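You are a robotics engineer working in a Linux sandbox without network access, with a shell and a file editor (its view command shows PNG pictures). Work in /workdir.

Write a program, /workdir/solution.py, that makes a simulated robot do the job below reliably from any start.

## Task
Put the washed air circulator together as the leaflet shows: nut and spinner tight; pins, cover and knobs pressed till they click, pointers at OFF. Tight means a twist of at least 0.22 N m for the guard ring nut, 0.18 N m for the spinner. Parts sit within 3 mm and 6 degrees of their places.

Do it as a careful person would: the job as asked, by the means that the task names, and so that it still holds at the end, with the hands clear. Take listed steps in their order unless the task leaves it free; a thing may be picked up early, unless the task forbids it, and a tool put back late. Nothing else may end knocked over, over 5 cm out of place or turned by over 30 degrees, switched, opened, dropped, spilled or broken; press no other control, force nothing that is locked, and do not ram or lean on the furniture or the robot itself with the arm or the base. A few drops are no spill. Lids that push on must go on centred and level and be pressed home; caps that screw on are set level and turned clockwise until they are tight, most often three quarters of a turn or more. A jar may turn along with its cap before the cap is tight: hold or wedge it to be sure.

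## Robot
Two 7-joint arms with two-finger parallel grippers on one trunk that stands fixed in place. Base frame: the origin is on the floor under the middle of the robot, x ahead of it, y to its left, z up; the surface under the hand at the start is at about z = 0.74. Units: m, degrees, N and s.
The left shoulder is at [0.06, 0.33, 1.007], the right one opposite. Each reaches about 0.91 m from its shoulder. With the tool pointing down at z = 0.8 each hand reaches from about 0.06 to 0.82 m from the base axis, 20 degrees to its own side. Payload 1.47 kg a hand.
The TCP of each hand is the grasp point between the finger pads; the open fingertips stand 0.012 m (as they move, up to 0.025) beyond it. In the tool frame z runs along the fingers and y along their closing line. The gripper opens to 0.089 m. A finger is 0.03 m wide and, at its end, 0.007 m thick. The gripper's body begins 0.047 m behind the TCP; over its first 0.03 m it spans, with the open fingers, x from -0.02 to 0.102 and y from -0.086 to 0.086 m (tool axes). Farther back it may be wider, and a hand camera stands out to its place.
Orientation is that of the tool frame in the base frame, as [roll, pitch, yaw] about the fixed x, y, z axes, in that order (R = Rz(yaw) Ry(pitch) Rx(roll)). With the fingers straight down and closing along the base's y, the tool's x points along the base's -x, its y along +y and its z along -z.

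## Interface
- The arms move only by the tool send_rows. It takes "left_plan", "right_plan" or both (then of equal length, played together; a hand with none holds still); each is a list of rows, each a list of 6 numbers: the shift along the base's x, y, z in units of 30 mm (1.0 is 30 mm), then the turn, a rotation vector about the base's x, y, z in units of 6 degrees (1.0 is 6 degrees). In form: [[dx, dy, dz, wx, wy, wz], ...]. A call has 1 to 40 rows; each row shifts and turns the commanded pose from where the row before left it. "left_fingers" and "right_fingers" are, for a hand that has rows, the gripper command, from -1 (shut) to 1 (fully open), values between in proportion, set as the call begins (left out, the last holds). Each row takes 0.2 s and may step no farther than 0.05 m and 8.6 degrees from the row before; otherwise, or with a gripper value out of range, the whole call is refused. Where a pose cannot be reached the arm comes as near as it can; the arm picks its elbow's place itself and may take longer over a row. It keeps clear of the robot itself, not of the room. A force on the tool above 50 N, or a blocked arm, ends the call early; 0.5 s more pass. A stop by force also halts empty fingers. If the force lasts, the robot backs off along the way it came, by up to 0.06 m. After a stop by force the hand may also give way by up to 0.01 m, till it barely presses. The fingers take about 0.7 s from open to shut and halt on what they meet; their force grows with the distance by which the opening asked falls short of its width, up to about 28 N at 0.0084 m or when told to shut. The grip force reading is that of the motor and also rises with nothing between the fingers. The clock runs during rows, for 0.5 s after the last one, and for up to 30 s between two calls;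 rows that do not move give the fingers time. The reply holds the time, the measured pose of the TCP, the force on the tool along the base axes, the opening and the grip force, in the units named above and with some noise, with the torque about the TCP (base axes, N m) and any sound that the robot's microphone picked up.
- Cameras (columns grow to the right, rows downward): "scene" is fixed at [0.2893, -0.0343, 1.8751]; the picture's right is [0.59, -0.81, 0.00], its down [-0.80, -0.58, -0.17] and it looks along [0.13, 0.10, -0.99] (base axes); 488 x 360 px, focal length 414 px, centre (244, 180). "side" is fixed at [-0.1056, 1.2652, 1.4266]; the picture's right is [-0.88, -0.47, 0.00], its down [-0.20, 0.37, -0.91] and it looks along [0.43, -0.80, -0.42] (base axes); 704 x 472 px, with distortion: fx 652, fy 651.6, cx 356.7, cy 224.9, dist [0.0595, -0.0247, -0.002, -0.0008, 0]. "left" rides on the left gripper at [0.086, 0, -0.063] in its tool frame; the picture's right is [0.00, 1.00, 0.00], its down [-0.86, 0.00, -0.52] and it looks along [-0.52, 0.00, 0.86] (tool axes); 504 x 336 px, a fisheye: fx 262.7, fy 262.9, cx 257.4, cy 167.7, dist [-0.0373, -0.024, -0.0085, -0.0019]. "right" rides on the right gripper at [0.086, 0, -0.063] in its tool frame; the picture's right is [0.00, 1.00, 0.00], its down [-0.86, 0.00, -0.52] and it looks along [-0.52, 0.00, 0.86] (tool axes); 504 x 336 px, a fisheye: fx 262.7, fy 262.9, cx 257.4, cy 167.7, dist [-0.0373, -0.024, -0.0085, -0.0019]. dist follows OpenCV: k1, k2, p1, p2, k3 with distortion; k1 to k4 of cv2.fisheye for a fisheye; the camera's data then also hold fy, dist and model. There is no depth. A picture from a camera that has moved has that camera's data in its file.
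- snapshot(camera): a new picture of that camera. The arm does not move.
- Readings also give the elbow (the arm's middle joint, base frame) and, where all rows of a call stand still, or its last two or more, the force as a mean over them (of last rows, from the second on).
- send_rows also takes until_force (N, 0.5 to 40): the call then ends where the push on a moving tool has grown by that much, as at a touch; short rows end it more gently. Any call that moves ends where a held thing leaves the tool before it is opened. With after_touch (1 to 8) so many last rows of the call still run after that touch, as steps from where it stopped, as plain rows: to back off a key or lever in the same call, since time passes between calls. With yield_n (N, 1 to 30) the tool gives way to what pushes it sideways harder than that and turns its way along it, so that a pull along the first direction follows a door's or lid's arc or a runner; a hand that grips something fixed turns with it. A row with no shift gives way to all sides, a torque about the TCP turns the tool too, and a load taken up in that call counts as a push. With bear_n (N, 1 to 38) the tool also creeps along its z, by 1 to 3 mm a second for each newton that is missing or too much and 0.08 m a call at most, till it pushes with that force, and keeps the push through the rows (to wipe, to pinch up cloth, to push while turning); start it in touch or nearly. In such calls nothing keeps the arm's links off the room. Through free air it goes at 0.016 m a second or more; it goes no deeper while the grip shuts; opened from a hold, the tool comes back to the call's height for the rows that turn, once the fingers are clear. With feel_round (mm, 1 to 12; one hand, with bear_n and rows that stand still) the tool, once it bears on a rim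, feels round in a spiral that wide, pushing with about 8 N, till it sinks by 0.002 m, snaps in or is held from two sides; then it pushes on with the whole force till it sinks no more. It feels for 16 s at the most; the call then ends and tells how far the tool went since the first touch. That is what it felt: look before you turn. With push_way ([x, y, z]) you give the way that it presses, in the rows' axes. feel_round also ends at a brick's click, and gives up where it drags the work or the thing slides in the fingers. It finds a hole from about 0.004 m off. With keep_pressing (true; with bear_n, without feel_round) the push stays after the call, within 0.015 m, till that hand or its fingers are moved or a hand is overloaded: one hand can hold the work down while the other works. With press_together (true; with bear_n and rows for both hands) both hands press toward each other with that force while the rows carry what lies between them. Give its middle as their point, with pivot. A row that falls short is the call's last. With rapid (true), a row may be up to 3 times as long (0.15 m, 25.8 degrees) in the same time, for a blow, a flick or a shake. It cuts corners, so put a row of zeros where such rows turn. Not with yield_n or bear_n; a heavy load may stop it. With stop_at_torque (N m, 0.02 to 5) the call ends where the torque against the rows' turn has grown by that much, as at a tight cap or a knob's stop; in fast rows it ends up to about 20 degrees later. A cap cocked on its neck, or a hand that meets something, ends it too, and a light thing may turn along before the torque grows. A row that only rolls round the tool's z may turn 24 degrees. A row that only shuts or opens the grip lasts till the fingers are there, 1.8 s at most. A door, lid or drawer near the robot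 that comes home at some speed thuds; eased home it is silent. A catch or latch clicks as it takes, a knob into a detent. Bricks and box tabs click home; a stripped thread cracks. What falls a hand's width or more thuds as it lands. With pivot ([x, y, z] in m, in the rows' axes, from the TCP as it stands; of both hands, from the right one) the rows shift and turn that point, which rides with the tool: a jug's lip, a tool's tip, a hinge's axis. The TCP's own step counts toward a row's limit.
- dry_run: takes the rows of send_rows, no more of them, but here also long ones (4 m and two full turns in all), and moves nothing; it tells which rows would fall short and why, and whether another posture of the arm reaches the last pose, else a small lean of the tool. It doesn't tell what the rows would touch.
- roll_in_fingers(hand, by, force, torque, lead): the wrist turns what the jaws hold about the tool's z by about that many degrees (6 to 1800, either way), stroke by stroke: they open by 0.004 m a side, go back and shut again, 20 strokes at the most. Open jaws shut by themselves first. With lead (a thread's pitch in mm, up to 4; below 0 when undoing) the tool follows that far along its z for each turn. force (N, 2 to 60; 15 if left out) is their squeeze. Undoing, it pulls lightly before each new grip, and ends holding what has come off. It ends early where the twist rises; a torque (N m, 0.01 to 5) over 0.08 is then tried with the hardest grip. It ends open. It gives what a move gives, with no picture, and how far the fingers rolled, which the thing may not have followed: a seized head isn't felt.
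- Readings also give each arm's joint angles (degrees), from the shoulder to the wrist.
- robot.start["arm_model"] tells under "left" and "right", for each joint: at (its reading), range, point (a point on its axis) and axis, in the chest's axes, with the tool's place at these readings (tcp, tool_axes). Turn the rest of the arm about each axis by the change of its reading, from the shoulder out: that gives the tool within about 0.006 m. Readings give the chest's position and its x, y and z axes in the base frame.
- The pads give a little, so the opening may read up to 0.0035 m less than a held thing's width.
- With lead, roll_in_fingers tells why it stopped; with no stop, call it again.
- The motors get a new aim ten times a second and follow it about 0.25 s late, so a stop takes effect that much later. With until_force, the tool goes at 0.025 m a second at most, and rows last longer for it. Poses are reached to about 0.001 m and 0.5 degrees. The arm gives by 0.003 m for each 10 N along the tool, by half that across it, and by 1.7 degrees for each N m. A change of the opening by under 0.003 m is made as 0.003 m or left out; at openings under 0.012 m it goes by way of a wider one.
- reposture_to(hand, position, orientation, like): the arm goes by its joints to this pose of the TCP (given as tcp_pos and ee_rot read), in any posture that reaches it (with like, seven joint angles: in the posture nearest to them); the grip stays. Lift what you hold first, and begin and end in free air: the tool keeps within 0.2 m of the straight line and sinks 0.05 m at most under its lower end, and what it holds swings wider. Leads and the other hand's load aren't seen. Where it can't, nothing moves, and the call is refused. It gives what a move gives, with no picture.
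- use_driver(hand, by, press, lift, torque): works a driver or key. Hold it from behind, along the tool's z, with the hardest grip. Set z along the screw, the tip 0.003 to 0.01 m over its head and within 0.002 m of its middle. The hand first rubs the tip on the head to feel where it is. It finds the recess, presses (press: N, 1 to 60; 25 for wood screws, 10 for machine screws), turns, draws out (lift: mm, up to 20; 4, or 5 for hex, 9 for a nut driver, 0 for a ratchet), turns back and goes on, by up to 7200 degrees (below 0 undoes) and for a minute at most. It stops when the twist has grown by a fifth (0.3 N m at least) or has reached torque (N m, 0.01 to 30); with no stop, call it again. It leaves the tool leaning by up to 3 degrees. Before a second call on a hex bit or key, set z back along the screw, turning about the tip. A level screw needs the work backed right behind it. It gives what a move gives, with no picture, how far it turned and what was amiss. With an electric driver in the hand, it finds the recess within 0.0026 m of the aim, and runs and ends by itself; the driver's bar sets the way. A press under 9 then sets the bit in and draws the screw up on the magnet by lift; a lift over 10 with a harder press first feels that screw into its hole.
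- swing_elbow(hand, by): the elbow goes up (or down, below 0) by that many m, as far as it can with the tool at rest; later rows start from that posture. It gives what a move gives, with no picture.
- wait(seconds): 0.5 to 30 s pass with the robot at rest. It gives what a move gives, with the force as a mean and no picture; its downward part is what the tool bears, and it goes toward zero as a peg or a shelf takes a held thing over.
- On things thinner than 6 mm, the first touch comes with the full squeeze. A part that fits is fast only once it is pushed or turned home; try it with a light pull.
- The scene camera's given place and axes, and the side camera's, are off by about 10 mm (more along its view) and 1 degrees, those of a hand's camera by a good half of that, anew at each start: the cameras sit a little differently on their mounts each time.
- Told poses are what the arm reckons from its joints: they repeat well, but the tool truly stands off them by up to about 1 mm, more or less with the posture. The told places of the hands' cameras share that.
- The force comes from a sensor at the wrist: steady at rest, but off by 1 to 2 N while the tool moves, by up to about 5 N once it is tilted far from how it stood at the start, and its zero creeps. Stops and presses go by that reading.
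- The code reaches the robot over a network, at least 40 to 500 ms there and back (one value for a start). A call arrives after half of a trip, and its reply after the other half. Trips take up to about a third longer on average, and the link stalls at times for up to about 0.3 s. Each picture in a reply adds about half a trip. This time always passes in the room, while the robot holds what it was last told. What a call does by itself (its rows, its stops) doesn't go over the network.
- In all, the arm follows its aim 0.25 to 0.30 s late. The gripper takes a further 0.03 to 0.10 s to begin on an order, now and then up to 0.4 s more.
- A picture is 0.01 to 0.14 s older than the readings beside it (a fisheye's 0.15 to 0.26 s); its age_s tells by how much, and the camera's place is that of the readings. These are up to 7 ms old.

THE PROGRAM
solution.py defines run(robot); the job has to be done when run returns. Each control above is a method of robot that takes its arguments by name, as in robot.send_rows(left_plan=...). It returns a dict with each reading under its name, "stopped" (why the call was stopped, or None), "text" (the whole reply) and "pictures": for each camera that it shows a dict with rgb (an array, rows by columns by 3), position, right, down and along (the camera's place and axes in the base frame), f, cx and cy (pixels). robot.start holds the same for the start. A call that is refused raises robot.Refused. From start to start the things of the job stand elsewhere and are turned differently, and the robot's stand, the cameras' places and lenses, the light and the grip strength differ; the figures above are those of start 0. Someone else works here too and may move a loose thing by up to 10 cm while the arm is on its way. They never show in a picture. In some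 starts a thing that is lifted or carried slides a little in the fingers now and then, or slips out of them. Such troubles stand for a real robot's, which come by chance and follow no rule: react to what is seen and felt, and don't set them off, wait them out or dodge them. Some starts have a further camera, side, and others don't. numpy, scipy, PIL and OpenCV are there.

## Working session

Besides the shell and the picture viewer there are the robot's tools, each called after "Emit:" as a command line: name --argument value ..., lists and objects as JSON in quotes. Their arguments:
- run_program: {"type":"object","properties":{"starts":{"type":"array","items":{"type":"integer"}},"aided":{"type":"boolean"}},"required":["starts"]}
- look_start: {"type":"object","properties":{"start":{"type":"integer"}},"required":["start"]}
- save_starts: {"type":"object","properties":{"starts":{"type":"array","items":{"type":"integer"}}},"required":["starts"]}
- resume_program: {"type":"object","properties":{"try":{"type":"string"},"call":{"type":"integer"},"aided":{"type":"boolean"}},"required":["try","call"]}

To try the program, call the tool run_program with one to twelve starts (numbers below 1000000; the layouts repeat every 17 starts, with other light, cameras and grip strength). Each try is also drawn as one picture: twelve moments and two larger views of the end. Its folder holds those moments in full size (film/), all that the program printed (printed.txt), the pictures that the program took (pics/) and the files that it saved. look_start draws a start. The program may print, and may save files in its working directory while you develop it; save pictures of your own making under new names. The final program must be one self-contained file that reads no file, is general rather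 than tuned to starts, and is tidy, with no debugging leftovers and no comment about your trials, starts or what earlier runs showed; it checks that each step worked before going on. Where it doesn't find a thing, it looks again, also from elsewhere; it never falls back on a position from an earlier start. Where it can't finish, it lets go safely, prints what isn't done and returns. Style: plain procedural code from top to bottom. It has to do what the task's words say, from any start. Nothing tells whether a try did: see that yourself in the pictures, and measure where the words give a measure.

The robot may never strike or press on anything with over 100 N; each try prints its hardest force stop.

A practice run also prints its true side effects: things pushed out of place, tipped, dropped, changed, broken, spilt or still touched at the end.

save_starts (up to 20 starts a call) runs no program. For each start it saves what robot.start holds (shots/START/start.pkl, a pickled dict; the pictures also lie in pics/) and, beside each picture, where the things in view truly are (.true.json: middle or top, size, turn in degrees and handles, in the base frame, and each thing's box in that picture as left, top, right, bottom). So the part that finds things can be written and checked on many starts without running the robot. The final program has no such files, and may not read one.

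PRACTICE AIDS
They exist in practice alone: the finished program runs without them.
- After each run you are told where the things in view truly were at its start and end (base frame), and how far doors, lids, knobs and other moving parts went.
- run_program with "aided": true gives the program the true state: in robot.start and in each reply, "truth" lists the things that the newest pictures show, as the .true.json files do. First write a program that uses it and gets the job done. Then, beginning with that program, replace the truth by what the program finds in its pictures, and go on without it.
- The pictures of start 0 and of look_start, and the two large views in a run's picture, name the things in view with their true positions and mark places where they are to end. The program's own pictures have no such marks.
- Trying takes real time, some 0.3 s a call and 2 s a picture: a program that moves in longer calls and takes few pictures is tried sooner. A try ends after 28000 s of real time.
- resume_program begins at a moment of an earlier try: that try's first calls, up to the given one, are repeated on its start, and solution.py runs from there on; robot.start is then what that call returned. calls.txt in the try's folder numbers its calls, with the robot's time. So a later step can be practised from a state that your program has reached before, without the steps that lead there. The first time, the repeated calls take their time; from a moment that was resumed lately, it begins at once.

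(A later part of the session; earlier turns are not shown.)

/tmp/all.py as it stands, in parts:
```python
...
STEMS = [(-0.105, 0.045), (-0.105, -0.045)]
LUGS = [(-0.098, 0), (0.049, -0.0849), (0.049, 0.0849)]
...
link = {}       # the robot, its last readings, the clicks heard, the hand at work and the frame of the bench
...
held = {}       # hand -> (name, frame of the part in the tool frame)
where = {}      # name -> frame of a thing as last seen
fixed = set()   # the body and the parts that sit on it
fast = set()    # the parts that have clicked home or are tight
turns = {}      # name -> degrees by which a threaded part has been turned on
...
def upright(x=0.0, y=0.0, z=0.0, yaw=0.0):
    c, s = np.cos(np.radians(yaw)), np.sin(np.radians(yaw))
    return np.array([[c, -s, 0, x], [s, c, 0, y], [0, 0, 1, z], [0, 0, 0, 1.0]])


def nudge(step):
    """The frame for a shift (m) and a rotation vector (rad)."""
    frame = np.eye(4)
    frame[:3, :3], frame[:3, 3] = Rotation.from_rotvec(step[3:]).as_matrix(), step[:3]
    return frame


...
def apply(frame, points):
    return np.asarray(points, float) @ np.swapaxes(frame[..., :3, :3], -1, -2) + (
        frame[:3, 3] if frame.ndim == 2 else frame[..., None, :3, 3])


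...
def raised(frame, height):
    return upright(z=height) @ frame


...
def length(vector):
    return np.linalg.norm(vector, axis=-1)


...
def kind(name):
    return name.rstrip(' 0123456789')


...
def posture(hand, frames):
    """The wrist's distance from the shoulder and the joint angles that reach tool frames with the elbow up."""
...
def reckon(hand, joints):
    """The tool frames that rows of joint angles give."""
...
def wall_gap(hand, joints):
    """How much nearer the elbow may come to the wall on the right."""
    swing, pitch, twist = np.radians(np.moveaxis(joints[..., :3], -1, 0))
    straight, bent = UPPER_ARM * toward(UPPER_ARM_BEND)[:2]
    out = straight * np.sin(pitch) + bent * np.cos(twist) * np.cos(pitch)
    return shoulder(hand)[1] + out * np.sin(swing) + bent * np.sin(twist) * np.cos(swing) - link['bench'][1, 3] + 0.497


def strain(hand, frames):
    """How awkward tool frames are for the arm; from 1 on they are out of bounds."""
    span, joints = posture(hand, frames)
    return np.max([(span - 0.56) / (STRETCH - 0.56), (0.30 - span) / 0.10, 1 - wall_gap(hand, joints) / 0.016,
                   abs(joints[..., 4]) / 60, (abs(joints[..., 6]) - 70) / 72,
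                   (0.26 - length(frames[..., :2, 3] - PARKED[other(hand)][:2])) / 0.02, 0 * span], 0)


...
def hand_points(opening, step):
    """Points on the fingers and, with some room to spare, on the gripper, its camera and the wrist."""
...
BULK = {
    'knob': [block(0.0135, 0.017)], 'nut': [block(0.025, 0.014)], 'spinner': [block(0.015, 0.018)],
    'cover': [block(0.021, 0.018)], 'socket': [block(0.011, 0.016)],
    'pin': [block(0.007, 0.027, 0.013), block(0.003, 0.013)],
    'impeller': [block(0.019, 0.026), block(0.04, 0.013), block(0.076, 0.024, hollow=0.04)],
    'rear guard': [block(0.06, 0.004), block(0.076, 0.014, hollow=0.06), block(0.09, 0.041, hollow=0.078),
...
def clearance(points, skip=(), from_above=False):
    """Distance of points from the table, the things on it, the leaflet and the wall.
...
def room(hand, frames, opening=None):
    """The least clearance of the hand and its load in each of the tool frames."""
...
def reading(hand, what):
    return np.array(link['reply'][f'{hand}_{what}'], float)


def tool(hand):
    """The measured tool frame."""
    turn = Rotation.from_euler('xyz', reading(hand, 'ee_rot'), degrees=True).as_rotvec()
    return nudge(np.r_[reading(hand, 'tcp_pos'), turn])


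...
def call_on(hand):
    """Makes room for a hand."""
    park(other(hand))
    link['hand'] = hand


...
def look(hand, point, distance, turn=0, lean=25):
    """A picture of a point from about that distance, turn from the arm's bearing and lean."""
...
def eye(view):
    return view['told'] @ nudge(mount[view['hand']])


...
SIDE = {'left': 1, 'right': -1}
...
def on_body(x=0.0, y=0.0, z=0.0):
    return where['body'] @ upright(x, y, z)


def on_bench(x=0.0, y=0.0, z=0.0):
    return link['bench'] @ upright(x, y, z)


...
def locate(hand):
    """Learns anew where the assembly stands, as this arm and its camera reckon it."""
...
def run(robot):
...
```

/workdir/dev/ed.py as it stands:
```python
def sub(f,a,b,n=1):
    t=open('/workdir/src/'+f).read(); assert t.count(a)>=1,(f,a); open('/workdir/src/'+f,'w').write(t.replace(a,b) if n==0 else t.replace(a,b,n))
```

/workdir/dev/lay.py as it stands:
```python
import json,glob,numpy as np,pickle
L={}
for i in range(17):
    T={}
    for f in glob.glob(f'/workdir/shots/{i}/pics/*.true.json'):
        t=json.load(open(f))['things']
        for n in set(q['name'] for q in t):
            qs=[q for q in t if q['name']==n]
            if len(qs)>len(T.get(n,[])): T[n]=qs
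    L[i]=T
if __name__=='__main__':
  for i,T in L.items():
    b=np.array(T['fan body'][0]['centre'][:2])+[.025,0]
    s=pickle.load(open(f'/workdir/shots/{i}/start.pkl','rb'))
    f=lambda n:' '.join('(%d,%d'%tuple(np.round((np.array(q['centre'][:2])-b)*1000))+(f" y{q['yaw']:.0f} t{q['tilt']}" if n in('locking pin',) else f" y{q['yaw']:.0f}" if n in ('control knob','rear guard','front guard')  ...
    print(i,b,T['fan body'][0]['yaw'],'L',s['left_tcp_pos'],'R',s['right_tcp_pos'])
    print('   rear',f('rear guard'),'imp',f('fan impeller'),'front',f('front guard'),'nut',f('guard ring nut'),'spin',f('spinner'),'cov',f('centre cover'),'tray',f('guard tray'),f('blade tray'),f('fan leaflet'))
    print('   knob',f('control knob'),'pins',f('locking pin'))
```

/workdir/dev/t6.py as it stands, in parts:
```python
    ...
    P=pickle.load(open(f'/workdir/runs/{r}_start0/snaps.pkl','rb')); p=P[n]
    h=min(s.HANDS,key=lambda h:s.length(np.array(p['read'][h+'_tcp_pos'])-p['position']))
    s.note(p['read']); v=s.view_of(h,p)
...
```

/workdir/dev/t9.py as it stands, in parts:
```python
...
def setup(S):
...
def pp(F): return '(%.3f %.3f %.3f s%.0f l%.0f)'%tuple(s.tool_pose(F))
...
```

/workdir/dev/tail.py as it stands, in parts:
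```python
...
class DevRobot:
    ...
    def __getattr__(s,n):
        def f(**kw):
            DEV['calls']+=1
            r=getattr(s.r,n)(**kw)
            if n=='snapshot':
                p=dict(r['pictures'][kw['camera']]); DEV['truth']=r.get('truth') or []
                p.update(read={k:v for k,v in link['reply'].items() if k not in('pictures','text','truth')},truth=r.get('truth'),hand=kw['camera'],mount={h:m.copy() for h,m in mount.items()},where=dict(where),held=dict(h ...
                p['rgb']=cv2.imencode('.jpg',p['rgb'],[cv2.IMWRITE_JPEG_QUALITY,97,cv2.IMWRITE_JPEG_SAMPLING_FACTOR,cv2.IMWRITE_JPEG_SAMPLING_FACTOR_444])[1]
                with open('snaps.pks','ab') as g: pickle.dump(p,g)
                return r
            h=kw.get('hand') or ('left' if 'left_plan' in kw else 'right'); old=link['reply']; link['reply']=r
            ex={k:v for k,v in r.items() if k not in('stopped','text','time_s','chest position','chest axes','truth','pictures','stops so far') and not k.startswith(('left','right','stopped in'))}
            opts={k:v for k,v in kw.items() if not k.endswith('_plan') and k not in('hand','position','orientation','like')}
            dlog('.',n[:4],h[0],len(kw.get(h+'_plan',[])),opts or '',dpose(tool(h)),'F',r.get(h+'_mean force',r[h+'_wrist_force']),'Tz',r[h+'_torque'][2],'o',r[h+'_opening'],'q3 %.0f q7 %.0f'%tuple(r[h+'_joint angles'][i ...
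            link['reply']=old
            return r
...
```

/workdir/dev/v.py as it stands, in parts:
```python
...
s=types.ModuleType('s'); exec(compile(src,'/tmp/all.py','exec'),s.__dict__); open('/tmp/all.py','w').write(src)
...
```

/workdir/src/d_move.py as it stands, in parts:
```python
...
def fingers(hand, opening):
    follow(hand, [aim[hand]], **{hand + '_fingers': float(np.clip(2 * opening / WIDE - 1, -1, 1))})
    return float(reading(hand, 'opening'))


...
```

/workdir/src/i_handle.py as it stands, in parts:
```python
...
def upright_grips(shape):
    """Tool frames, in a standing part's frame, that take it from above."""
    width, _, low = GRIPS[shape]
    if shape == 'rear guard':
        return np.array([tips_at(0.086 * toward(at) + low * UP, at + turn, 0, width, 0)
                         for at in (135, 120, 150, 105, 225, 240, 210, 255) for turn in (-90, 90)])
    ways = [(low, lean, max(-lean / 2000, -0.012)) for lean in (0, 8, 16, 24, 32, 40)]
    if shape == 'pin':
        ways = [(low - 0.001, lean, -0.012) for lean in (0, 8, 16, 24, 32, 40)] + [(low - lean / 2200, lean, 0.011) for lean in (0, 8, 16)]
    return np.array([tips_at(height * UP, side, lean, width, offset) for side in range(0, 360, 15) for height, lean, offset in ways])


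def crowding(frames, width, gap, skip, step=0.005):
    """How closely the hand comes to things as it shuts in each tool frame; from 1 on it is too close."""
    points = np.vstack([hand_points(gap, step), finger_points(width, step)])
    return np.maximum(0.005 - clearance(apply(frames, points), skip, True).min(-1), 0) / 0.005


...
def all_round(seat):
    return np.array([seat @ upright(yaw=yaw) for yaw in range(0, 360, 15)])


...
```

View /workdir/runs/024_start1/film.png

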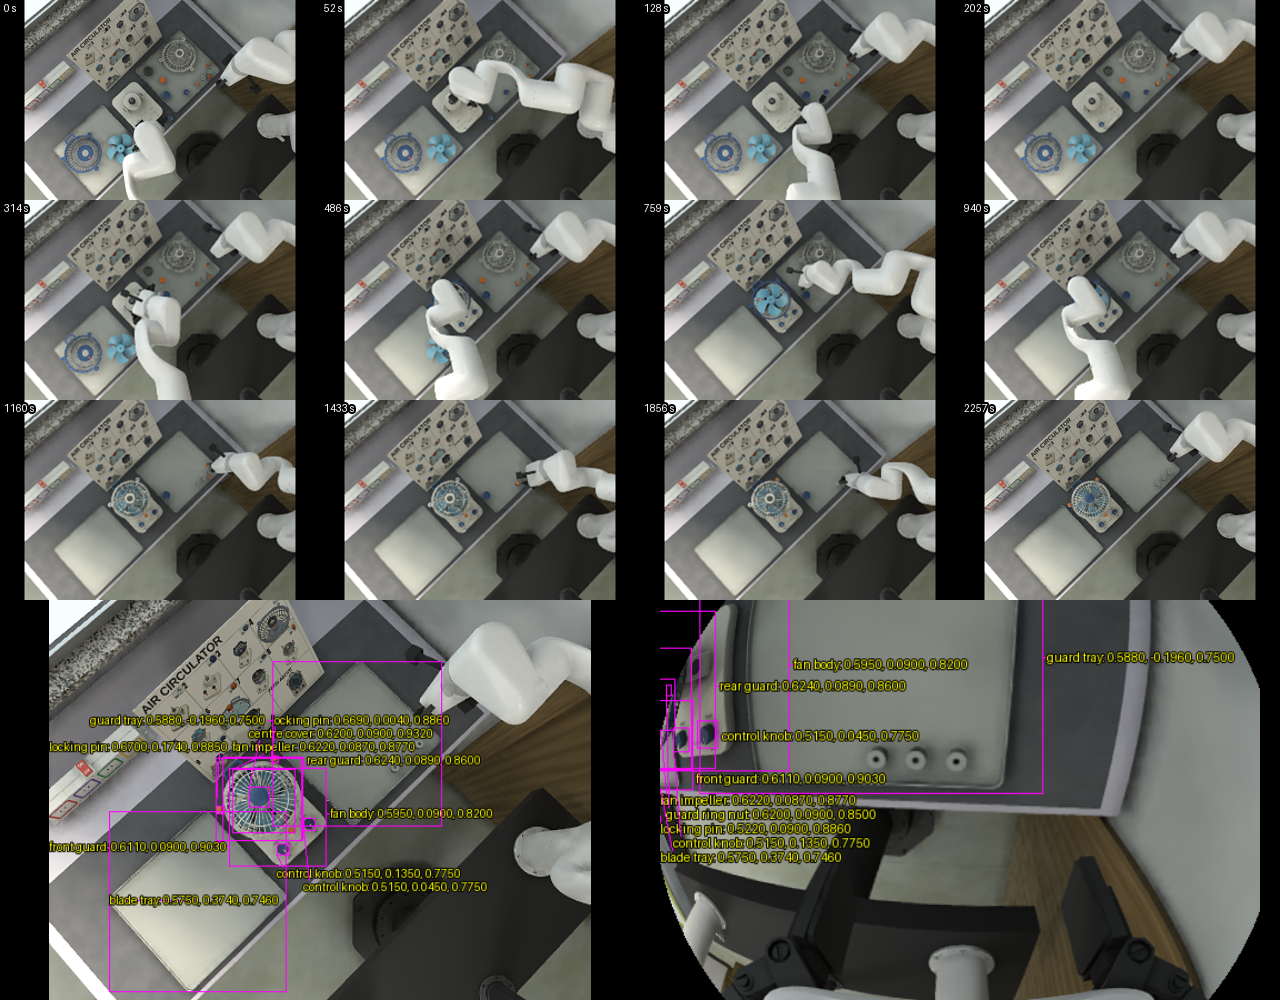

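```bash
cd /workdir/dev; cat > mock.py <<'E'
# kinematic mock of the robot: catches logic errors and checks the travel paths
from t9 import *
import traceback
class Mock:
    class Refused(Exception): pass
    def __init__(m,st):
        m.start=st; m.F={h:s.tool(h) for h in s.HANDS}; m.q={h:s.reading(h,'joint angles') for h in s.HANDS}; m.o={h:0.0888 for h in s.HANDS}
        m.n=dict(rows=0,repo=0); m.gap=9; m.room=(9,); m.heard=None
    def reply(m):
        r=dict(stopped=None,heard=m.heard); m.heard=None
        for h in s.HANDS:
            r.update({h+'_tcp_pos':m.F[h][:3,3],h+'_ee_rot':Rotation.from_matrix(m.F[h][:3,:3]).as_euler('xyz',degrees=True),h+'_wrist_force':np.zeros(3),h+'_torque':np.zeros(3),h+'_opening':m.o[h],h+'_joint angles':m.q[h]})
        return r
    def send_rows(m,**k):
        h='left' if 'left_plan' in k else 'right'; m.n['rows']+=1; assert 1<=len(k[h+'_plan'])<=40
        for row in k[h+'_plan']:
            row=np.array(row); assert s.length(row[:3])*0.03<=0.05,row; assert s.length(row[3:])*6<=8.6 or abs(abs(row[3:]@m.F[h][:3,2])-s.length(row[3:]))<1e-3,row
            G=np.eye(4); G[:3,:3]=Rotation.from_rotvec(row[3:]*6,degrees=True).as_matrix()@m.F[h][:3,:3]; G[:3,3]=m.F[h][:3,3]+0.03*row[:3]; m.F[h]=G
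        m.q[h]=s.posture(h,m.F[h])[1]; m.gap=min(m.gap,s.wall_gap(h,m.q[h]))
        if h+'_fingers' in k: m.o[h]=max((k[h+'_fingers']+1)/2*0.0888,WIDTH[0] if k[h+'_fingers']==-1 else 0)
        if PRESS[0] and m.o[h]==0 and m.F[h][2,3]<PRESS[0]: m.heard='snap'
        return m.reply()
    def reposture_to(m,hand,position,orientation,like):
        m.n['repo']+=1; J=np.linspace(m.q[hand],like,30); m.gap=min(m.gap,s.wall_gap(hand,J).min())
        r=s.room(hand,s.reckon(hand,J)).min()
        if r<m.room[0]: m.room=(round(r,4),STEP[0],hand)
        m.q[hand]=np.array(like); m.F[hand]=s.nudge(np.r_[position,Rotation.from_euler('xyz',orientation,degrees=True).as_rotvec()]); return m.reply()
WIDTH=[0]; PRESS=[0]; STEP=['']
s.snap=lambda h:dict(hand=h,told=s.tool(h)@s.CAMERA); s.fit=lambda n,f,*a,**k:(f,0.9); s.read_pointer=lambda f,v:(f,0.9); s.spots=lambda *a:[]
def wrap(n,pre,post=lambda:0):
    f=getattr(s,n)
    def g(*a,**k):
        pre(*a)
        try: return f(*a,**k)
        finally: post()
    setattr(s,n,g)
wrap('grasp',lambda h,n,f,w,*a:WIDTH.__setitem__(0,w),lambda:WIDTH.__setitem__(0,0))
wrap('press',lambda n:PRESS.__setitem__(0,s.where[n][2,3]+s.BULK[s.kind(n)][0][1]+0.028),lambda:PRESS.__setitem__(0,0))
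def survey(hand,variant=0):
    s.call_on(hand)
    for y in (0.17,0.36): s.look(hand,s.on_bench(-0.07,s.SIDE[hand]*y,0.01)[:3,3],0.30,(0,35,-35)[variant%3],25)
def tighten(name,*a): s.locate('left'); s.fast.add(name)
def calibrate(hand):
    s.call_on(hand); point=s.on_body(-0.03,0,0.06)[:3,3]; way=np.sign(s.reading(hand,'joint angles')[6])*s.SIDE[hand] or 1
    for turn,lean in ((125,-5),(65,25),(0,45),(0,10),(-65,25),(-125,-5)): s.look(hand,point,0.23,way*turn,lean)
s.survey,s.tighten,s.calibrate,s.find_body=survey,tighten,calibrate,lambda:None
s.pin_from=lambda n,v:(s.where[n],0.9)
for n in [n for n in dir(s) if n.startswith('fit_')]: wrap(n,lambda name:STEP.__setitem__(0,name))
for S in map(int,sys.argv[1:]):
    setup(S); s.held.clear(); s.fast.clear(); s.turns.clear(); m=Mock(s.link['robot'].start); t=time.time(); STEP[0]='start'
    s.run(m); print(S,m.n,'wall gap %.4f'%m.gap,'room',m.room,'%.0fs'%(time.time()-t),flush=True)
E
(timeout 570 python mock.py 0 3 5 8 9 > /tmp/o1 2>&1 & timeout 570 python mock.py 10 6 14 4 16 >/tmp/o2 2>&1; wait); cat /tmp/o1 /tmp/o2 | cut -c1-200
```

```text
The air circulator is put together.
0 {'rows': 702, 'repo': 168} wall gap 0.0011 room (np.float64(0.0083), 'rear guard', 'left') 45s
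Traceback (most recent call last):
  File "/workdir/dev/mock.py", line 51, in <module>
    s.run(m); print(S,m.n,'wall gap %.4f'%m.gap,'room',m.room,'%.0fs'%(time.time()-t),flush=True)
    ~~~~~^^^
  File "/tmp/all.py", line 1460, in run
    if not (ready and persist(steps[name], name)):
                      ~~~~~~~^^^^^^^^^^^^^^^^^^^
  File "/tmp/all.py", line 1443, in persist
    step(*arguments)
    ~~~~^^^^^^^^^^^^
  File "/workdir/dev/mock.py", line 34, in g
    try: return f(*a,**k)
                ~^^^^^^^^
  File "/tmp/all.py", line 1391, in fit_pin
    press(name)
    ~~~~~^^^^^^
  File "/workdir/dev/mock.py", line 34, in g
    try: return f(*a,**k)
                ~^^^^^^^^
  File "/tmp/all.py", line 1054, in press
    call_on(hand)
    ~~~~~~~^^^^^^
  File "/tmp/all.py", line 402, in call_on
    park(other(hand))
    ~~~~^^^^^^^^^^^^^
  File "/tmp/all.py", line 397, in park
    travel(hand, spot)
    ~~~~~~^^^^^^^^^^^^
  File "/tmp/all.py", line 386, in travel
    stop = (height > start[2] and follow(hand, up)) or swing_over(hand, across, least - 0.004) or follow(hand, [*down, down[-1]])
                                  ~~~~~~^^^^^^^^^^
  File "/tmp/all.py", line 301, in follow
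    reply = note(link['robot'].send_rows(**{hand + '_plan': rows}, **options))
                 ~~~~~~~~~~~~~~~~~~~~~~~^^^^^^^^^^^^^^^^^^^^^^^^^^^^^^^^^^^^^
  File "/workdir/dev/mock.py", line 17, in send_rows
    row=np.array(row); assert s.length(row[:3])*0.03<=0.05,row; assert s.length(row[3:])*6<=8.6 or abs(abs(row[3:]@m.F[h][:3,2])-s.length(row[3:]))<1e-3,row
                              ^^^^^^^^^^^^^^^^^^^^^^^^^^^^
AssertionError: [-1.27 -1.01  0.56  0.    0.   -0.  ]
The air circulator is put together.
10 {'rows': 699, 'repo': 171} wall gap -0.0106 room (np.float64(0.0092), 'rear guard', 'left') 48s
The air circulator is put together.
6 {'rows': 700, 'repo': 180} wall gap -0.0137 room (np.float64(0.0075), 'pin 1', 'right') 43s
The air circulator is put together.
14 {'rows': 703, 'repo': 181} wall gap -0.0213 room (np.float64(0.0168), 'knob 2', 'left') 49s
The air circulator is put together.
4 {'rows': 701, 'repo': 167} wall gap -0.0107 room (np.float64(0.0086), 'rear guard', 'left') 45s
The air circulator is put together.
16 {'rows': 595, 'repo': 162} wall gap -0.0105 room (np.float64(0.0165), 'front guard', 'right') 26s
```

```bash
cd /workdir/dev; cat > p.py <<'E'
t=open('mock.py').read()
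t=t.replace("m.gap=min(m.gap,s.wall_gap(h,m.q[h]))","m.wall(s.wall_gap(h,m.q[h]),h,'rows')").replace("m.gap=min(m.gap,s.wall_gap(hand,J).min())","m.wall(s.wall_gap(hand,J).min(),hand,'repo')")
t=t.replace("    def reply(m):","""    def wall(m,g,h,how):
        m.gap=min(m.gap,g)
        if g<-0.004: print('   wall %.4f'%g,STEP[0],h,how,pp(m.F[h]),m.q[h].round(),[f.name for f in traceback.extract_stack()][-8:-3])
    def reply(m):""")
t=t.replace("for S in map(","""ch=s.choose
def choose(n,*a):
    r=ch(n,*a)
    if r[1] and r[0]>2.5 and len(a)<3: print('   choose',n,'%.1f'%r[0],r[1],pp(s.where[n]@r[2]),pp(r[3]@r[2]),'strain %.2f %.2f'%(s.strain(r[1],s.where[n]@r[2]),s.strain(r[1],r[3]@r[2])))
    return r
s.choose=choose
for S in map(""").replace("    s.run(m); print","    try: s.run(m)\n    except Exception as e: print(repr(e))\n    print")
open('mock.py','w').write(t)
E
python p.py; (timeout 570 python mock.py 3 9 16 15 > /tmp/o1 2>&1 & timeout 570 python mock.py 14 10 5 >/tmp/o2 2>&1; wait); cat /tmp/o1 /tmp/o2 | cut -c1-220
```

```text
   wall -0.0052 start right repo (0.401 -0.230 1.048 s180 l0) [  20.  -24.   -3.  127.   -1.   77. -162.] ['calibrate', 'call_on', 'park', 'travel', 'swing_over']
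   choose pin 3 8.8 right (0.559 -0.252 0.792 s15 l40) (0.761 0.225 0.927 s45 l40) strain 0.23 1.59
AssertionError(array([-1.27, -1.01,  0.56,  0.  ,  0.  , -0.  ]))
3 {'rows': 576, 'repo': 152} wall gap -0.0052 room (np.float64(0.0167), 'front guard', 'right') 37s
   choose pin 3 6.9 right (0.563 -0.262 0.792 s15 l40) (0.764 0.170 0.927 s45 l40) strain 0.26 1.20
The air circulator is put together.
9 {'rows': 637, 'repo': 170} wall gap 0.0649 room (np.float64(0.017), 'pin 3', 'right') 40s
   wall -0.0105 start right repo (0.499 -0.232 1.009 s-180 l0) [  72.  -10.  -56.  116.   -8.   70. -161.] ['calibrate', 'call_on', 'park', 'travel', 'swing_over']
   choose pin 3 8.5 right (0.549 -0.250 0.792 s14 l40) (0.756 0.224 0.927 s44 l40) strain 0.19 1.53
The air circulator is put together.
16 {'rows': 596, 'repo': 162} wall gap -0.0105 room (np.float64(0.0165), 'front guard', 'right') 36s
The air circulator is put together.
15 {'rows': 633, 'repo': 158} wall gap 0.0122 room (np.float64(0.0161), 'pin 2', 'right') 36s
   wall -0.0213 start right repo (0.411 -0.213 1.086 s180 l0) [  64.  -27.  -35.  118.  -15.   85. -147.] ['calibrate', 'call_on', 'park', 'travel', 'swing_over']
   choose pin 3 6.9 right (0.563 -0.262 0.792 s15 l40) (0.764 0.170 0.927 s45 l40) strain 0.26 1.20
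The air circulator is put together.
14 {'rows': 703, 'repo': 180} wall gap -0.0213 room (np.float64(0.0168), 'knob 2', 'left') 46s
   wall -0.0106 start right repo (0.433 -0.288 1.026 s-180 l-0) [  25.  -21.  -16.  127.   -6.   73. -168.] ['calibrate', 'call_on', 'park', 'travel', 'swing_over']
The air circulator is put together.
10 {'rows': 699, 'repo': 171} wall gap -0.0106 room (np.float64(0.0092), 'rear guard', 'left') 45s
   wall -0.0133 start right repo (0.430 -0.171 1.030 s180 l0) [  50.  -16.  -24.  122.   -7.   73. -151.] ['calibrate', 'call_on', 'park', 'travel', 'swing_over']
   choose pin 3 6.3 right (0.513 -0.255 0.792 s-0 l40) (0.714 0.220 0.927 s45 l40) strain 0.40 1.06
The air circulator is put together.
5 {'rows': 661, 'repo': 165} wall gap -0.0133 room (np.float64(0.0172), 'front guard', 'right') 40s
```

```bash
cd /workdir/dev; cat > p.py <<'E'
from ed import sub
sub('i_handle.py','''        ways = [(low - 0.001, lean, -0.012) for lean in (0, 8, 16, 24, 32, 40)] + [(low - lean / 2200, lean, 0.011) for lean in (0, 8, 16)]''',
'''        ways = [(low - 0.001, lean, min(-0.012, -lean / 3200)) for lean in range(0, 65, 8)]
        ways += [(low - lean / 2200, lean, 0.011) for lean in (0, 8, 16)]''')
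E
python p.py; cat > t34.py <<'E'
from t9 import *
for S in map(int,sys.argv[1:]):
    setup(S); B=s.where['body']; s.fixed.add('body')
    for m,z in (('rear guard',.1),('nut',.103),('impeller',.124),('spinner',.15),('front guard',.136)): s.where[m]=B@s.upright(z=z); s.fixed.add(m)
    for i in (1,2): s.where[f'knob {i}']=B@s.upright(*s.STEMS[i-1],0.026); s.fixed.add(f'knob {i}')
    for m in s.PINS: s.where.pop(m,0)
    for lug in (0,1,2):
      for k in (0,2):
        s.where['pin 1']=s.raised(s.where[f'socket {k}'],0.003)
        c,h,g,seat=s.choose('pin 1',s.upright_grips('pin'),s.all_round(s.where['front guard']@s.upright(*s.LUGS[lug],0.006)))
        A,Bb=s.where['pin 1']@g,seat@g
        if c>1.5: print(S,'lug',lug,'socket',k,'%.1f'%c,h,pp(A),pp(Bb),'strain %.2f %.2f'%(s.strain(h,A),s.strain(h,Bb)),'crowd',s.crowding(np.array([A,Bb]),0.014,0.022,['pin 1']),'room %.4f'%s.clearance(s.apply(Bb,s.hand_points(0.022,0.005)),['pin 1'],True).min())
E
python t34.py 0 3 5 6 8 9 16
```

```text
3 lug 1 socket 0 1.9 right (0.560 -0.162 0.792 s15 l40) (0.763 0.054 0.927 s60 l40) strain 0.16 0.69 crowd [0.4  0.79] room 0.0011
3 lug 1 socket 2 2.0 right (0.560 -0.252 0.792 s15 l40) (0.763 0.054 0.927 s60 l40) strain 0.23 0.69 crowd [0.4  0.79] room 0.0011
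3 lug 2 socket 0 6.8 right (0.555 -0.163 0.790 s15 l56) (0.758 0.222 0.925 s45 l56) strain 0.12 1.11 crowd [0.4 0.4] room 0.0030
3 lug 2 socket 2 6.8 right (0.555 -0.253 0.790 s15 l56) (0.758 0.222 0.925 s45 l56) strain 0.16 1.11 crowd [0.4 0.4] room 0.0030
5 lug 1 socket 0 1.7 right (0.517 -0.166 0.792 s15 l32) (0.717 0.052 0.927 s60 l32) strain 0.25 0.46 crowd [0.4  0.87] room 0.0006
5 lug 1 socket 2 1.7 right (0.517 -0.256 0.792 s15 l32) (0.717 0.052 0.927 s60 l32) strain 0.28 0.46 crowd [0.4  0.87] room 0.0006
5 lug 2 socket 0 1.7 right (0.512 -0.167 0.791 s15 l48) (0.713 0.219 0.926 s45 l48) strain 0.31 0.79 crowd [0.4  0.06] room 0.0047
5 lug 2 socket 2 1.8 right (0.511 -0.255 0.791 s0 l48) (0.713 0.219 0.926 s45 l48) strain 0.48 0.79 crowd [0.4  0.06] room 0.0047
6 lug 1 socket 0 1.6 right (0.501 -0.153 0.792 s29 l40) (0.707 0.060 0.927 s89 l40) strain 0.28 0.81 crowd [0.4  0.21] room 0.0039
6 lug 1 socket 2 1.7 right (0.498 -0.240 0.792 s-1 l40) (0.707 0.060 0.927 s89 l40) strain 0.47 0.81 crowd [0.4  0.21] room 0.0039
6 lug 2 socket 0 1.7 right (0.496 -0.153 0.790 s14 l56) (0.702 0.229 0.925 s44 l56) strain 0.32 0.59 crowd [0.4 0.4] room 0.0030
6 lug 2 socket 2 1.8 right (0.494 -0.240 0.790 s-1 l56) (0.702 0.229 0.925 s44 l56) strain 0.50 0.59 crowd [0.4 0.4] room 0.0030
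9 lug 1 socket 0 1.9 right (0.564 -0.217 0.792 s15 l40) (0.766 -0.001 0.927 s60 l40) strain 0.07 0.68 crowd [0.4  0.79] room 0.0011
9 lug 1 socket 2 1.9 right (0.563 -0.305 0.792 s0 l40) (0.766 -0.001 0.927 s60 l40) strain 0.08 0.68 crowd [0.4  0.79] room 0.0011
9 lug 2 socket 0 1.8 right (0.562 -0.217 0.791 s15 l48) (0.763 0.169 0.926 s45 l48) strain 0.07 0.94 crowd [0.4  0.06] room 0.0047
9 lug 2 socket 2 1.9 right (0.561 -0.305 0.791 s0 l48) (0.763 0.169 0.926 s45 l48) strain 0.11 0.94 crowd [0.4  0.06] room 0.0047
16 lug 1 socket 0 1.8 right (0.551 -0.160 0.792 s14 l40) (0.755 0.053 0.927 s59 l40) strain 0.20 0.60 crowd [0.4  0.79] room 0.0011
16 lug 1 socket 2 1.8 right (0.550 -0.250 0.792 s14 l40) (0.755 0.053 0.927 s59 l40) strain 0.19 0.60 crowd [0.4  0.79] room 0.0011
16 lug 2 socket 0 6.5 right (0.547 -0.161 0.790 s14 l56) (0.753 0.221 0.925 s44 l56) strain 0.17 1.05 crowd [0.4 0.4] room 0.0030
16 lug 2 socket 2 6.5 right (0.545 -0.251 0.790 s14 l56) (0.753 0.221 0.925 s44 l56) strain 0.16 1.05 crowd [0.4 0.4] room 0.0030
```

```bash
cd /workdir; ls; wc -l src/*.py; cat src/a_base.py src/b_arm.py src/c_room.py
```

```text
dev
pics
runs
shots
solution.py
src
src_old19
src_old20
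src_old22
src_old23
start0
  109 src/a_base.py
  105 src/b_arm.py
   60 src/c_room.py
  131 src/d_move.py
   70 src/e_see.py
  130 src/f_fit.py
   57 src/g_find.py
  164 src/h_survey.py
  298 src/i_handle.py
  150 src/j_pins.py
  195 src/k_job.py
 1469 total
"""Assembles the air circulator in the order of its leaflet.

Units are m, degrees and N. A part's frame has its origin under its axis and z up as
it is fitted. A tool pose is (x, y, z, side, lean): `side` is the compass direction of
the hand's camera, `lean` swings the fingers from straight down toward that side.
"""
import cv2
import numpy as np
from scipy.optimize import differential_evolution, least_squares
from scipy.spatial.transform import Rotation

HANDS = ('left', 'right')
TABLE, TRAY_FLOOR = 0.740, 0.744
WIDE = 0.0888
UP = np.array([0.0, 0.0, 1.0])

# Places on the body, on a guard and on the tray that has the pins' sockets.
AXIS, PEG = (0, 0), (-0.0315, 0)
STEMS = [(-0.105, 0.045), (-0.105, -0.045)]
LUGS = [(-0.098, 0), (0.049, -0.0849), (0.049, 0.0849)]
SOCKETS = [(-0.12, -0.02), (-0.12, -0.065), (-0.12, -0.11)]

link = {}       # the robot, its last readings, the clicks heard, the hand at work and the frame of the bench
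aim = {}        # hand -> commanded tool frame
mount = {}      # hand -> shift and turn of its camera from where it is said to be
held = {}       # hand -> (name, frame of the part in the tool frame)
where = {}      # name -> frame of a thing as last seen
fixed = set()   # the body and the parts that sit on it
fast = set()    # the parts that have clicked home or are tight
turns = {}      # name -> degrees by which a threaded part has been turned on


class Setback(Exception):
    """A step did not work and has to be begun again."""


# ---------------------------------------------------------------- frames

def upright(x=0.0, y=0.0, z=0.0, yaw=0.0):
    c, s = np.cos(np.radians(yaw)), np.sin(np.radians(yaw))
    return np.array([[c, -s, 0, x], [s, c, 0, y], [0, 0, 1, z], [0, 0, 0, 1.0]])


def nudge(step):
    """The frame for a shift (m) and a rotation vector (rad)."""
    frame = np.eye(4)
    frame[:3, :3], frame[:3, 3] = Rotation.from_rotvec(step[3:]).as_matrix(), step[:3]
    return frame


def tool_frame(pose):
    pose = np.asarray(pose, float)
    side, lean = np.radians(pose[..., 3]), np.radians(pose[..., 4])
    c, s, cl, sl, zero = np.cos(side), np.sin(side), np.cos(lean), np.sin(lean), 0 * side
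    rows = [[c * cl, s, c * sl, pose[..., 0]], [s * cl, -c, s * sl, pose[..., 1]],
            [sl, zero, -cl, pose[..., 2]], [zero, zero, zero, zero + 1]]
    return np.moveaxis(np.array(rows), (0, 1), (-2, -1))


def tool_pose(frame):
    side = np.degrees(np.arctan2(frame[..., 0, 1], -frame[..., 1, 1]))
    lean = np.degrees(np.arctan2(frame[..., 2, 0], -frame[..., 2, 2]))
    return np.concatenate([frame[..., :3, 3], side[..., None], lean[..., None]], -1)


def apply(frame, points):
    return np.asarray(points, float) @ np.swapaxes(frame[..., :3, :3], -1, -2) + (
        frame[:3, 3] if frame.ndim == 2 else frame[..., None, :3, 3])


def inverse(frame):
    return np.linalg.inv(frame)


def raised(frame, height):
    return upright(z=height) @ frame


def wrap(angle):
    return (angle + 180) % 360 - 180


def heading(vector):
    return np.degrees(np.arctan2(vector[..., 1], vector[..., 0]))


def toward(angle):
    angle = np.radians(angle)
    return np.stack([np.cos(angle), np.sin(angle), 0 * angle], -1)


def length(vector):
    return np.linalg.norm(vector, axis=-1)


def dot(first, second):
    return (first * second).sum(-1)


def kind(name):
    return name.rstrip(' 0123456789')


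def forget(name):
    where.pop(name, None)
    turns.pop(name, None)
    fixed.discard(name)


# ---------------------------------------------------------------- the arms

UPPER_ARM, FOREARM, WRIST_OFFSET, HAND_LENGTH = 0.2977, 0.3511, 0.076, 0.247
UPPER_ARM_BEND, FOREARM_BEND = 10.15, 12.75
STRETCH = 0.636
PARKED = {'left': (0.38, 0.50, 1.0, 25, 5), 'right': (0.50, -0.31, 1.0, 3, 5)}
CAMERA = np.array([[0, -0.8559, -0.5172, 0.0862], [1, 0, 0, 0], [0, -0.5172, 0.8559, -0.063], [0, 0, 0, 1]])


def other(hand):
    return HANDS[hand == 'left']


def shoulder(hand):
    start = link['robot'].start
    return np.add(start['chest position'], start['arm_model'][hand]['point'][0])


def bearing(hand, point):
    return heading(np.asarray(point)[..., :3] - shoulder(hand))


def posture(hand, frames):
    """The wrist's distance from the shoulder and the joint angles that reach tool frames with the elbow up."""
    rolls = np.arange(-180, 180, 3.0)
    along = frames[..., None, :3, 2]
    out = apply(frames, toward(rolls)) - frames[..., None, :3, 3]
    wrist = frames[..., None, :3, 3] - HAND_LENGTH * along - WRIST_OFFSET * out - shoulder(hand)
    span, ahead, hinge = length(wrist), toward(heading(wrist)), np.cross(out, along)
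    rise, level = np.arcsin(wrist[..., 2] / span), np.cross(UP, ahead)
    lower, upper = (np.arccos(np.clip((span ** 2 + a ** 2 - b ** 2) / (2 * span * a), -1, 1))
                    for a, b in ((FOREARM, UPPER_ARM), (UPPER_ARM, FOREARM)))
    slope = rise - lower - np.radians(FOREARM_BEND)
    forearm = np.cos(slope)[..., None] * ahead + np.sin(slope)[..., None] * UP
    twist = np.degrees(np.arctan2(dot(np.cross(level, hinge), forearm), dot(level, hinge)))
    pitch = 90 - np.degrees(rise + upper) - UPPER_ARM_BEND
    sign = 1 if hand == 'right' else -1
    joints = [sign * heading(wrist), pitch, 0 * span, 90 - np.degrees(slope) - pitch, sign * twist,
              np.degrees(np.arctan2(dot(out, -forearm), -dot(along, forearm))) % 360 - 180, -sign * (rolls + 0 * span)]
    best = np.argmin(abs(dot(hinge, forearm)) * 400 + abs(twist), -1)[..., None]
    span, *joints = (np.take_along_axis(values, best, -1)[..., 0] for values in [span] + joints)
    return span, np.stack(joints, -1)


def reckon(hand, joints):
    """The tool frames that rows of joint angles give."""
    start = link['robot'].start
    model, frames = start['arm_model'][hand], upright(*start['chest position'])
    for at, point, axis, angles in zip(model['at'], model['point'], model['axis'], joints.T):
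        turn = np.array([nudge(np.r_[point, np.radians(angle - at) * np.array(axis)]) for angle in angles])
        frames = frames @ turn @ inverse(upright(*point))
    return frames @ np.vstack([np.c_[np.transpose(model['tool_axes']), model['tcp']], [0, 0, 0, 1]])


def wall_gap(hand, joints):
    """How much nearer the elbow may come to the wall on the right."""
    swing, pitch, twist = np.radians(np.moveaxis(joints[..., :3], -1, 0))
    straight, bent = UPPER_ARM * toward(UPPER_ARM_BEND)[:2]
    out = straight * np.sin(pitch) + bent * np.cos(twist) * np.cos(pitch)
    return shoulder(hand)[1] + out * np.sin(swing) + bent * np.sin(twist) * np.cos(swing) - link['bench'][1, 3] + 0.497


def strain(hand, frames):
    """How awkward tool frames are for the arm; from 1 on they are out of bounds."""
    span, joints = posture(hand, frames)
    return np.max([(span - 0.56) / (STRETCH - 0.56), (0.30 - span) / 0.10, 1 - wall_gap(hand, joints) / 0.016,
                   abs(joints[..., 4]) / 60, (abs(joints[..., 6]) - 70) / 72,
                   (0.26 - length(frames[..., :2, 3] - PARKED[other(hand)][:2])) / 0.02, 0 * span], 0)


def within_reach(hand, poses):
    """The poses, shifted toward the shoulder if they are too far, and away from it if the elbow would meet the wall."""
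    poses = np.array(poses, float)
    for _ in range(5):
        span, joints = posture(hand, tool_frame(poses))
        shift = np.clip(-4 * wall_gap(hand, joints), 0, 0.04) * (joints[..., 0] > 0) - np.maximum(span - STRETCH, 0)
        poses[..., :3] += shift[..., None] * toward(bearing(hand, poses))
    return poses


def fingertip(opening):
    """How far the fingertips stand beyond the TCP."""
    return np.sqrt(0.055 ** 2 - (opening / 2 - 0.009) ** 2) - 0.0297


def finger_points(opening, step, taper=0.41):
    """Points on the outside of both fingers, in the tool frame."""
    across = np.linspace(-0.015, 0.015, round(0.03 / step) + 1)
    points = [(x, y, 0) for x in across for y in (0, 0.0035)]
    for back in np.arange(0, min(10 * step, 0.046), step):
        points += [(x, 0.007 + taper * back, -back) for x in across] + [(x, 0, -back) for x in (-0.015, 0.015)]
    points = np.add(points, [0, opening / 2, fingertip(opening)])
    return np.vstack([points, points * [1, -1, 1]])


def hand_points(opening, step):
    """Points on the fingers and, with some room to spare, on the gripper, its camera and the wrist."""
    across = np.linspace(-1, 1, 9) * (0.063 + 0.3 * opening)
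    points = [(x, y, -0.043) for x in (-0.023, 0.023) for y in across]
    points += [(x, y, z) for x in (-0.023, 0.023) for y in across[[0, 2, 6, 8]] for z in (-0.06, -0.078)]
    points += [(x, y, z) for x, z in ((0.045, -0.07), (0.07, -0.06), (0.106, -0.045), (0.117, -0.085)) for y in (-0.022, 0, 0.022)]
    points += [0.053 * toward(a) - back * UP for a in range(0, 360, 45) for back in (0.095, 0.14, 0.19, 0.24, 0.29)]
    return np.vstack([finger_points(opening, step), points])


# ---------------------------------------------------------------- what is in the way

def block(radius, top, bottom=0.0, middle=AXIS, hollow=-1.0, sizes=(0, 0)):
    """An upright cylinder or tube; with sizes, its round corners are drawn apart into a box."""
    return radius, top, bottom, middle, hollow, sizes


BULK = {
    'knob': [block(0.0135, 0.017)], 'nut': [block(0.025, 0.014)], 'spinner': [block(0.015, 0.018)],
    'cover': [block(0.021, 0.018)], 'socket': [block(0.011, 0.016)],
    'pin': [block(0.007, 0.027, 0.013), block(0.003, 0.013)],
    'impeller': [block(0.019, 0.026), block(0.04, 0.013), block(0.076, 0.024, hollow=0.04)],
    'rear guard': [block(0.06, 0.004), block(0.076, 0.014, hollow=0.06), block(0.09, 0.041, hollow=0.078),
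                   block(0.005, 0.041, 0.03, (0.105, 0), sizes=(0.012, 0.025))] + [block(0.01, 0.041, 0.03, lug) for lug in LUGS],
    'front guard': [block(0.09, 0.012), block(0.083, 0.024), block(0.074, 0.033), block(0.06, 0.040), block(0.021, 0.054)]
    + [block(0.01, 0.009, middle=lug) for lug in LUGS],
    'body': [block(0.03, 0.026, middle=(-0.025, 0), sizes=(0.085, 0.055)), block(0.04, 0.1), block(0.016, 0.118), block(0.005, 0.161),
             block(0.005, 0.09, sizes=(0.015, 0.055))],
    'tray': [block(0.015, 0.012, hollow=0.011, sizes=(0.14, 0.15)), block(0.015, 0, -0.01, sizes=(0.14, 0.15))],
}


def clearance(points, skip=(), from_above=False):
    """Distance of points from the table, the things on it, the leaflet and the wall.

    From above, the room under the assembly's overhang does not count as free.
    """
    local = apply(inverse(link['bench']), points)
    gaps = [0.82 * (0.135 - local[..., 0]) + 0.57 * local[..., 2], local[..., 1] + 0.60, local[..., 2] + 0.004]
    for name in set(where) - set(skip):
        local = apply(inverse(where[name]), points)
        for radius, top, bottom, middle, hollow, sizes in BULK[kind(name)]:
            out = length(np.maximum(abs(local[..., :2] - middle) - sizes, 0))
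            under = bottom - local[..., 2] - (from_above and name in fixed)
            gaps.append(np.max([out - radius, hollow - out, local[..., 2] - top, under], 0))
        gaps = [np.min(gaps, 0)]
    return np.min(gaps, 0)


def outline(name):
    """Points round a part, in its own frame."""
    return np.vstack([np.r_[middle, height] + radius * toward(np.arange(0, 360, 30.0))
                      for radius, top, bottom, middle, _, _ in BULK[kind(name)] for height in (bottom, top)])


def room(hand, frames, opening=None):
    """The least clearance of the hand and its load in each of the tool frames."""
    points, skip = hand_points(opening or float(reading(hand, 'opening')), 0.015), ()
    if hand in held:
        name, grip = held[hand]
        points, skip = np.vstack([points, apply(grip, outline(name))]), (name,)
    return clearance(apply(frames, points), skip, True).min(-1)


def floor(point):
    """The height of the table or the tray under a point."""
    inside = [(abs(apply(inverse(frame), point)[:2]) < (0.155, 0.165)).all() for name, frame in where.items() if kind(name) == 'tray']
    return TRAY_FLOOR if any(inside) else TABLE
```

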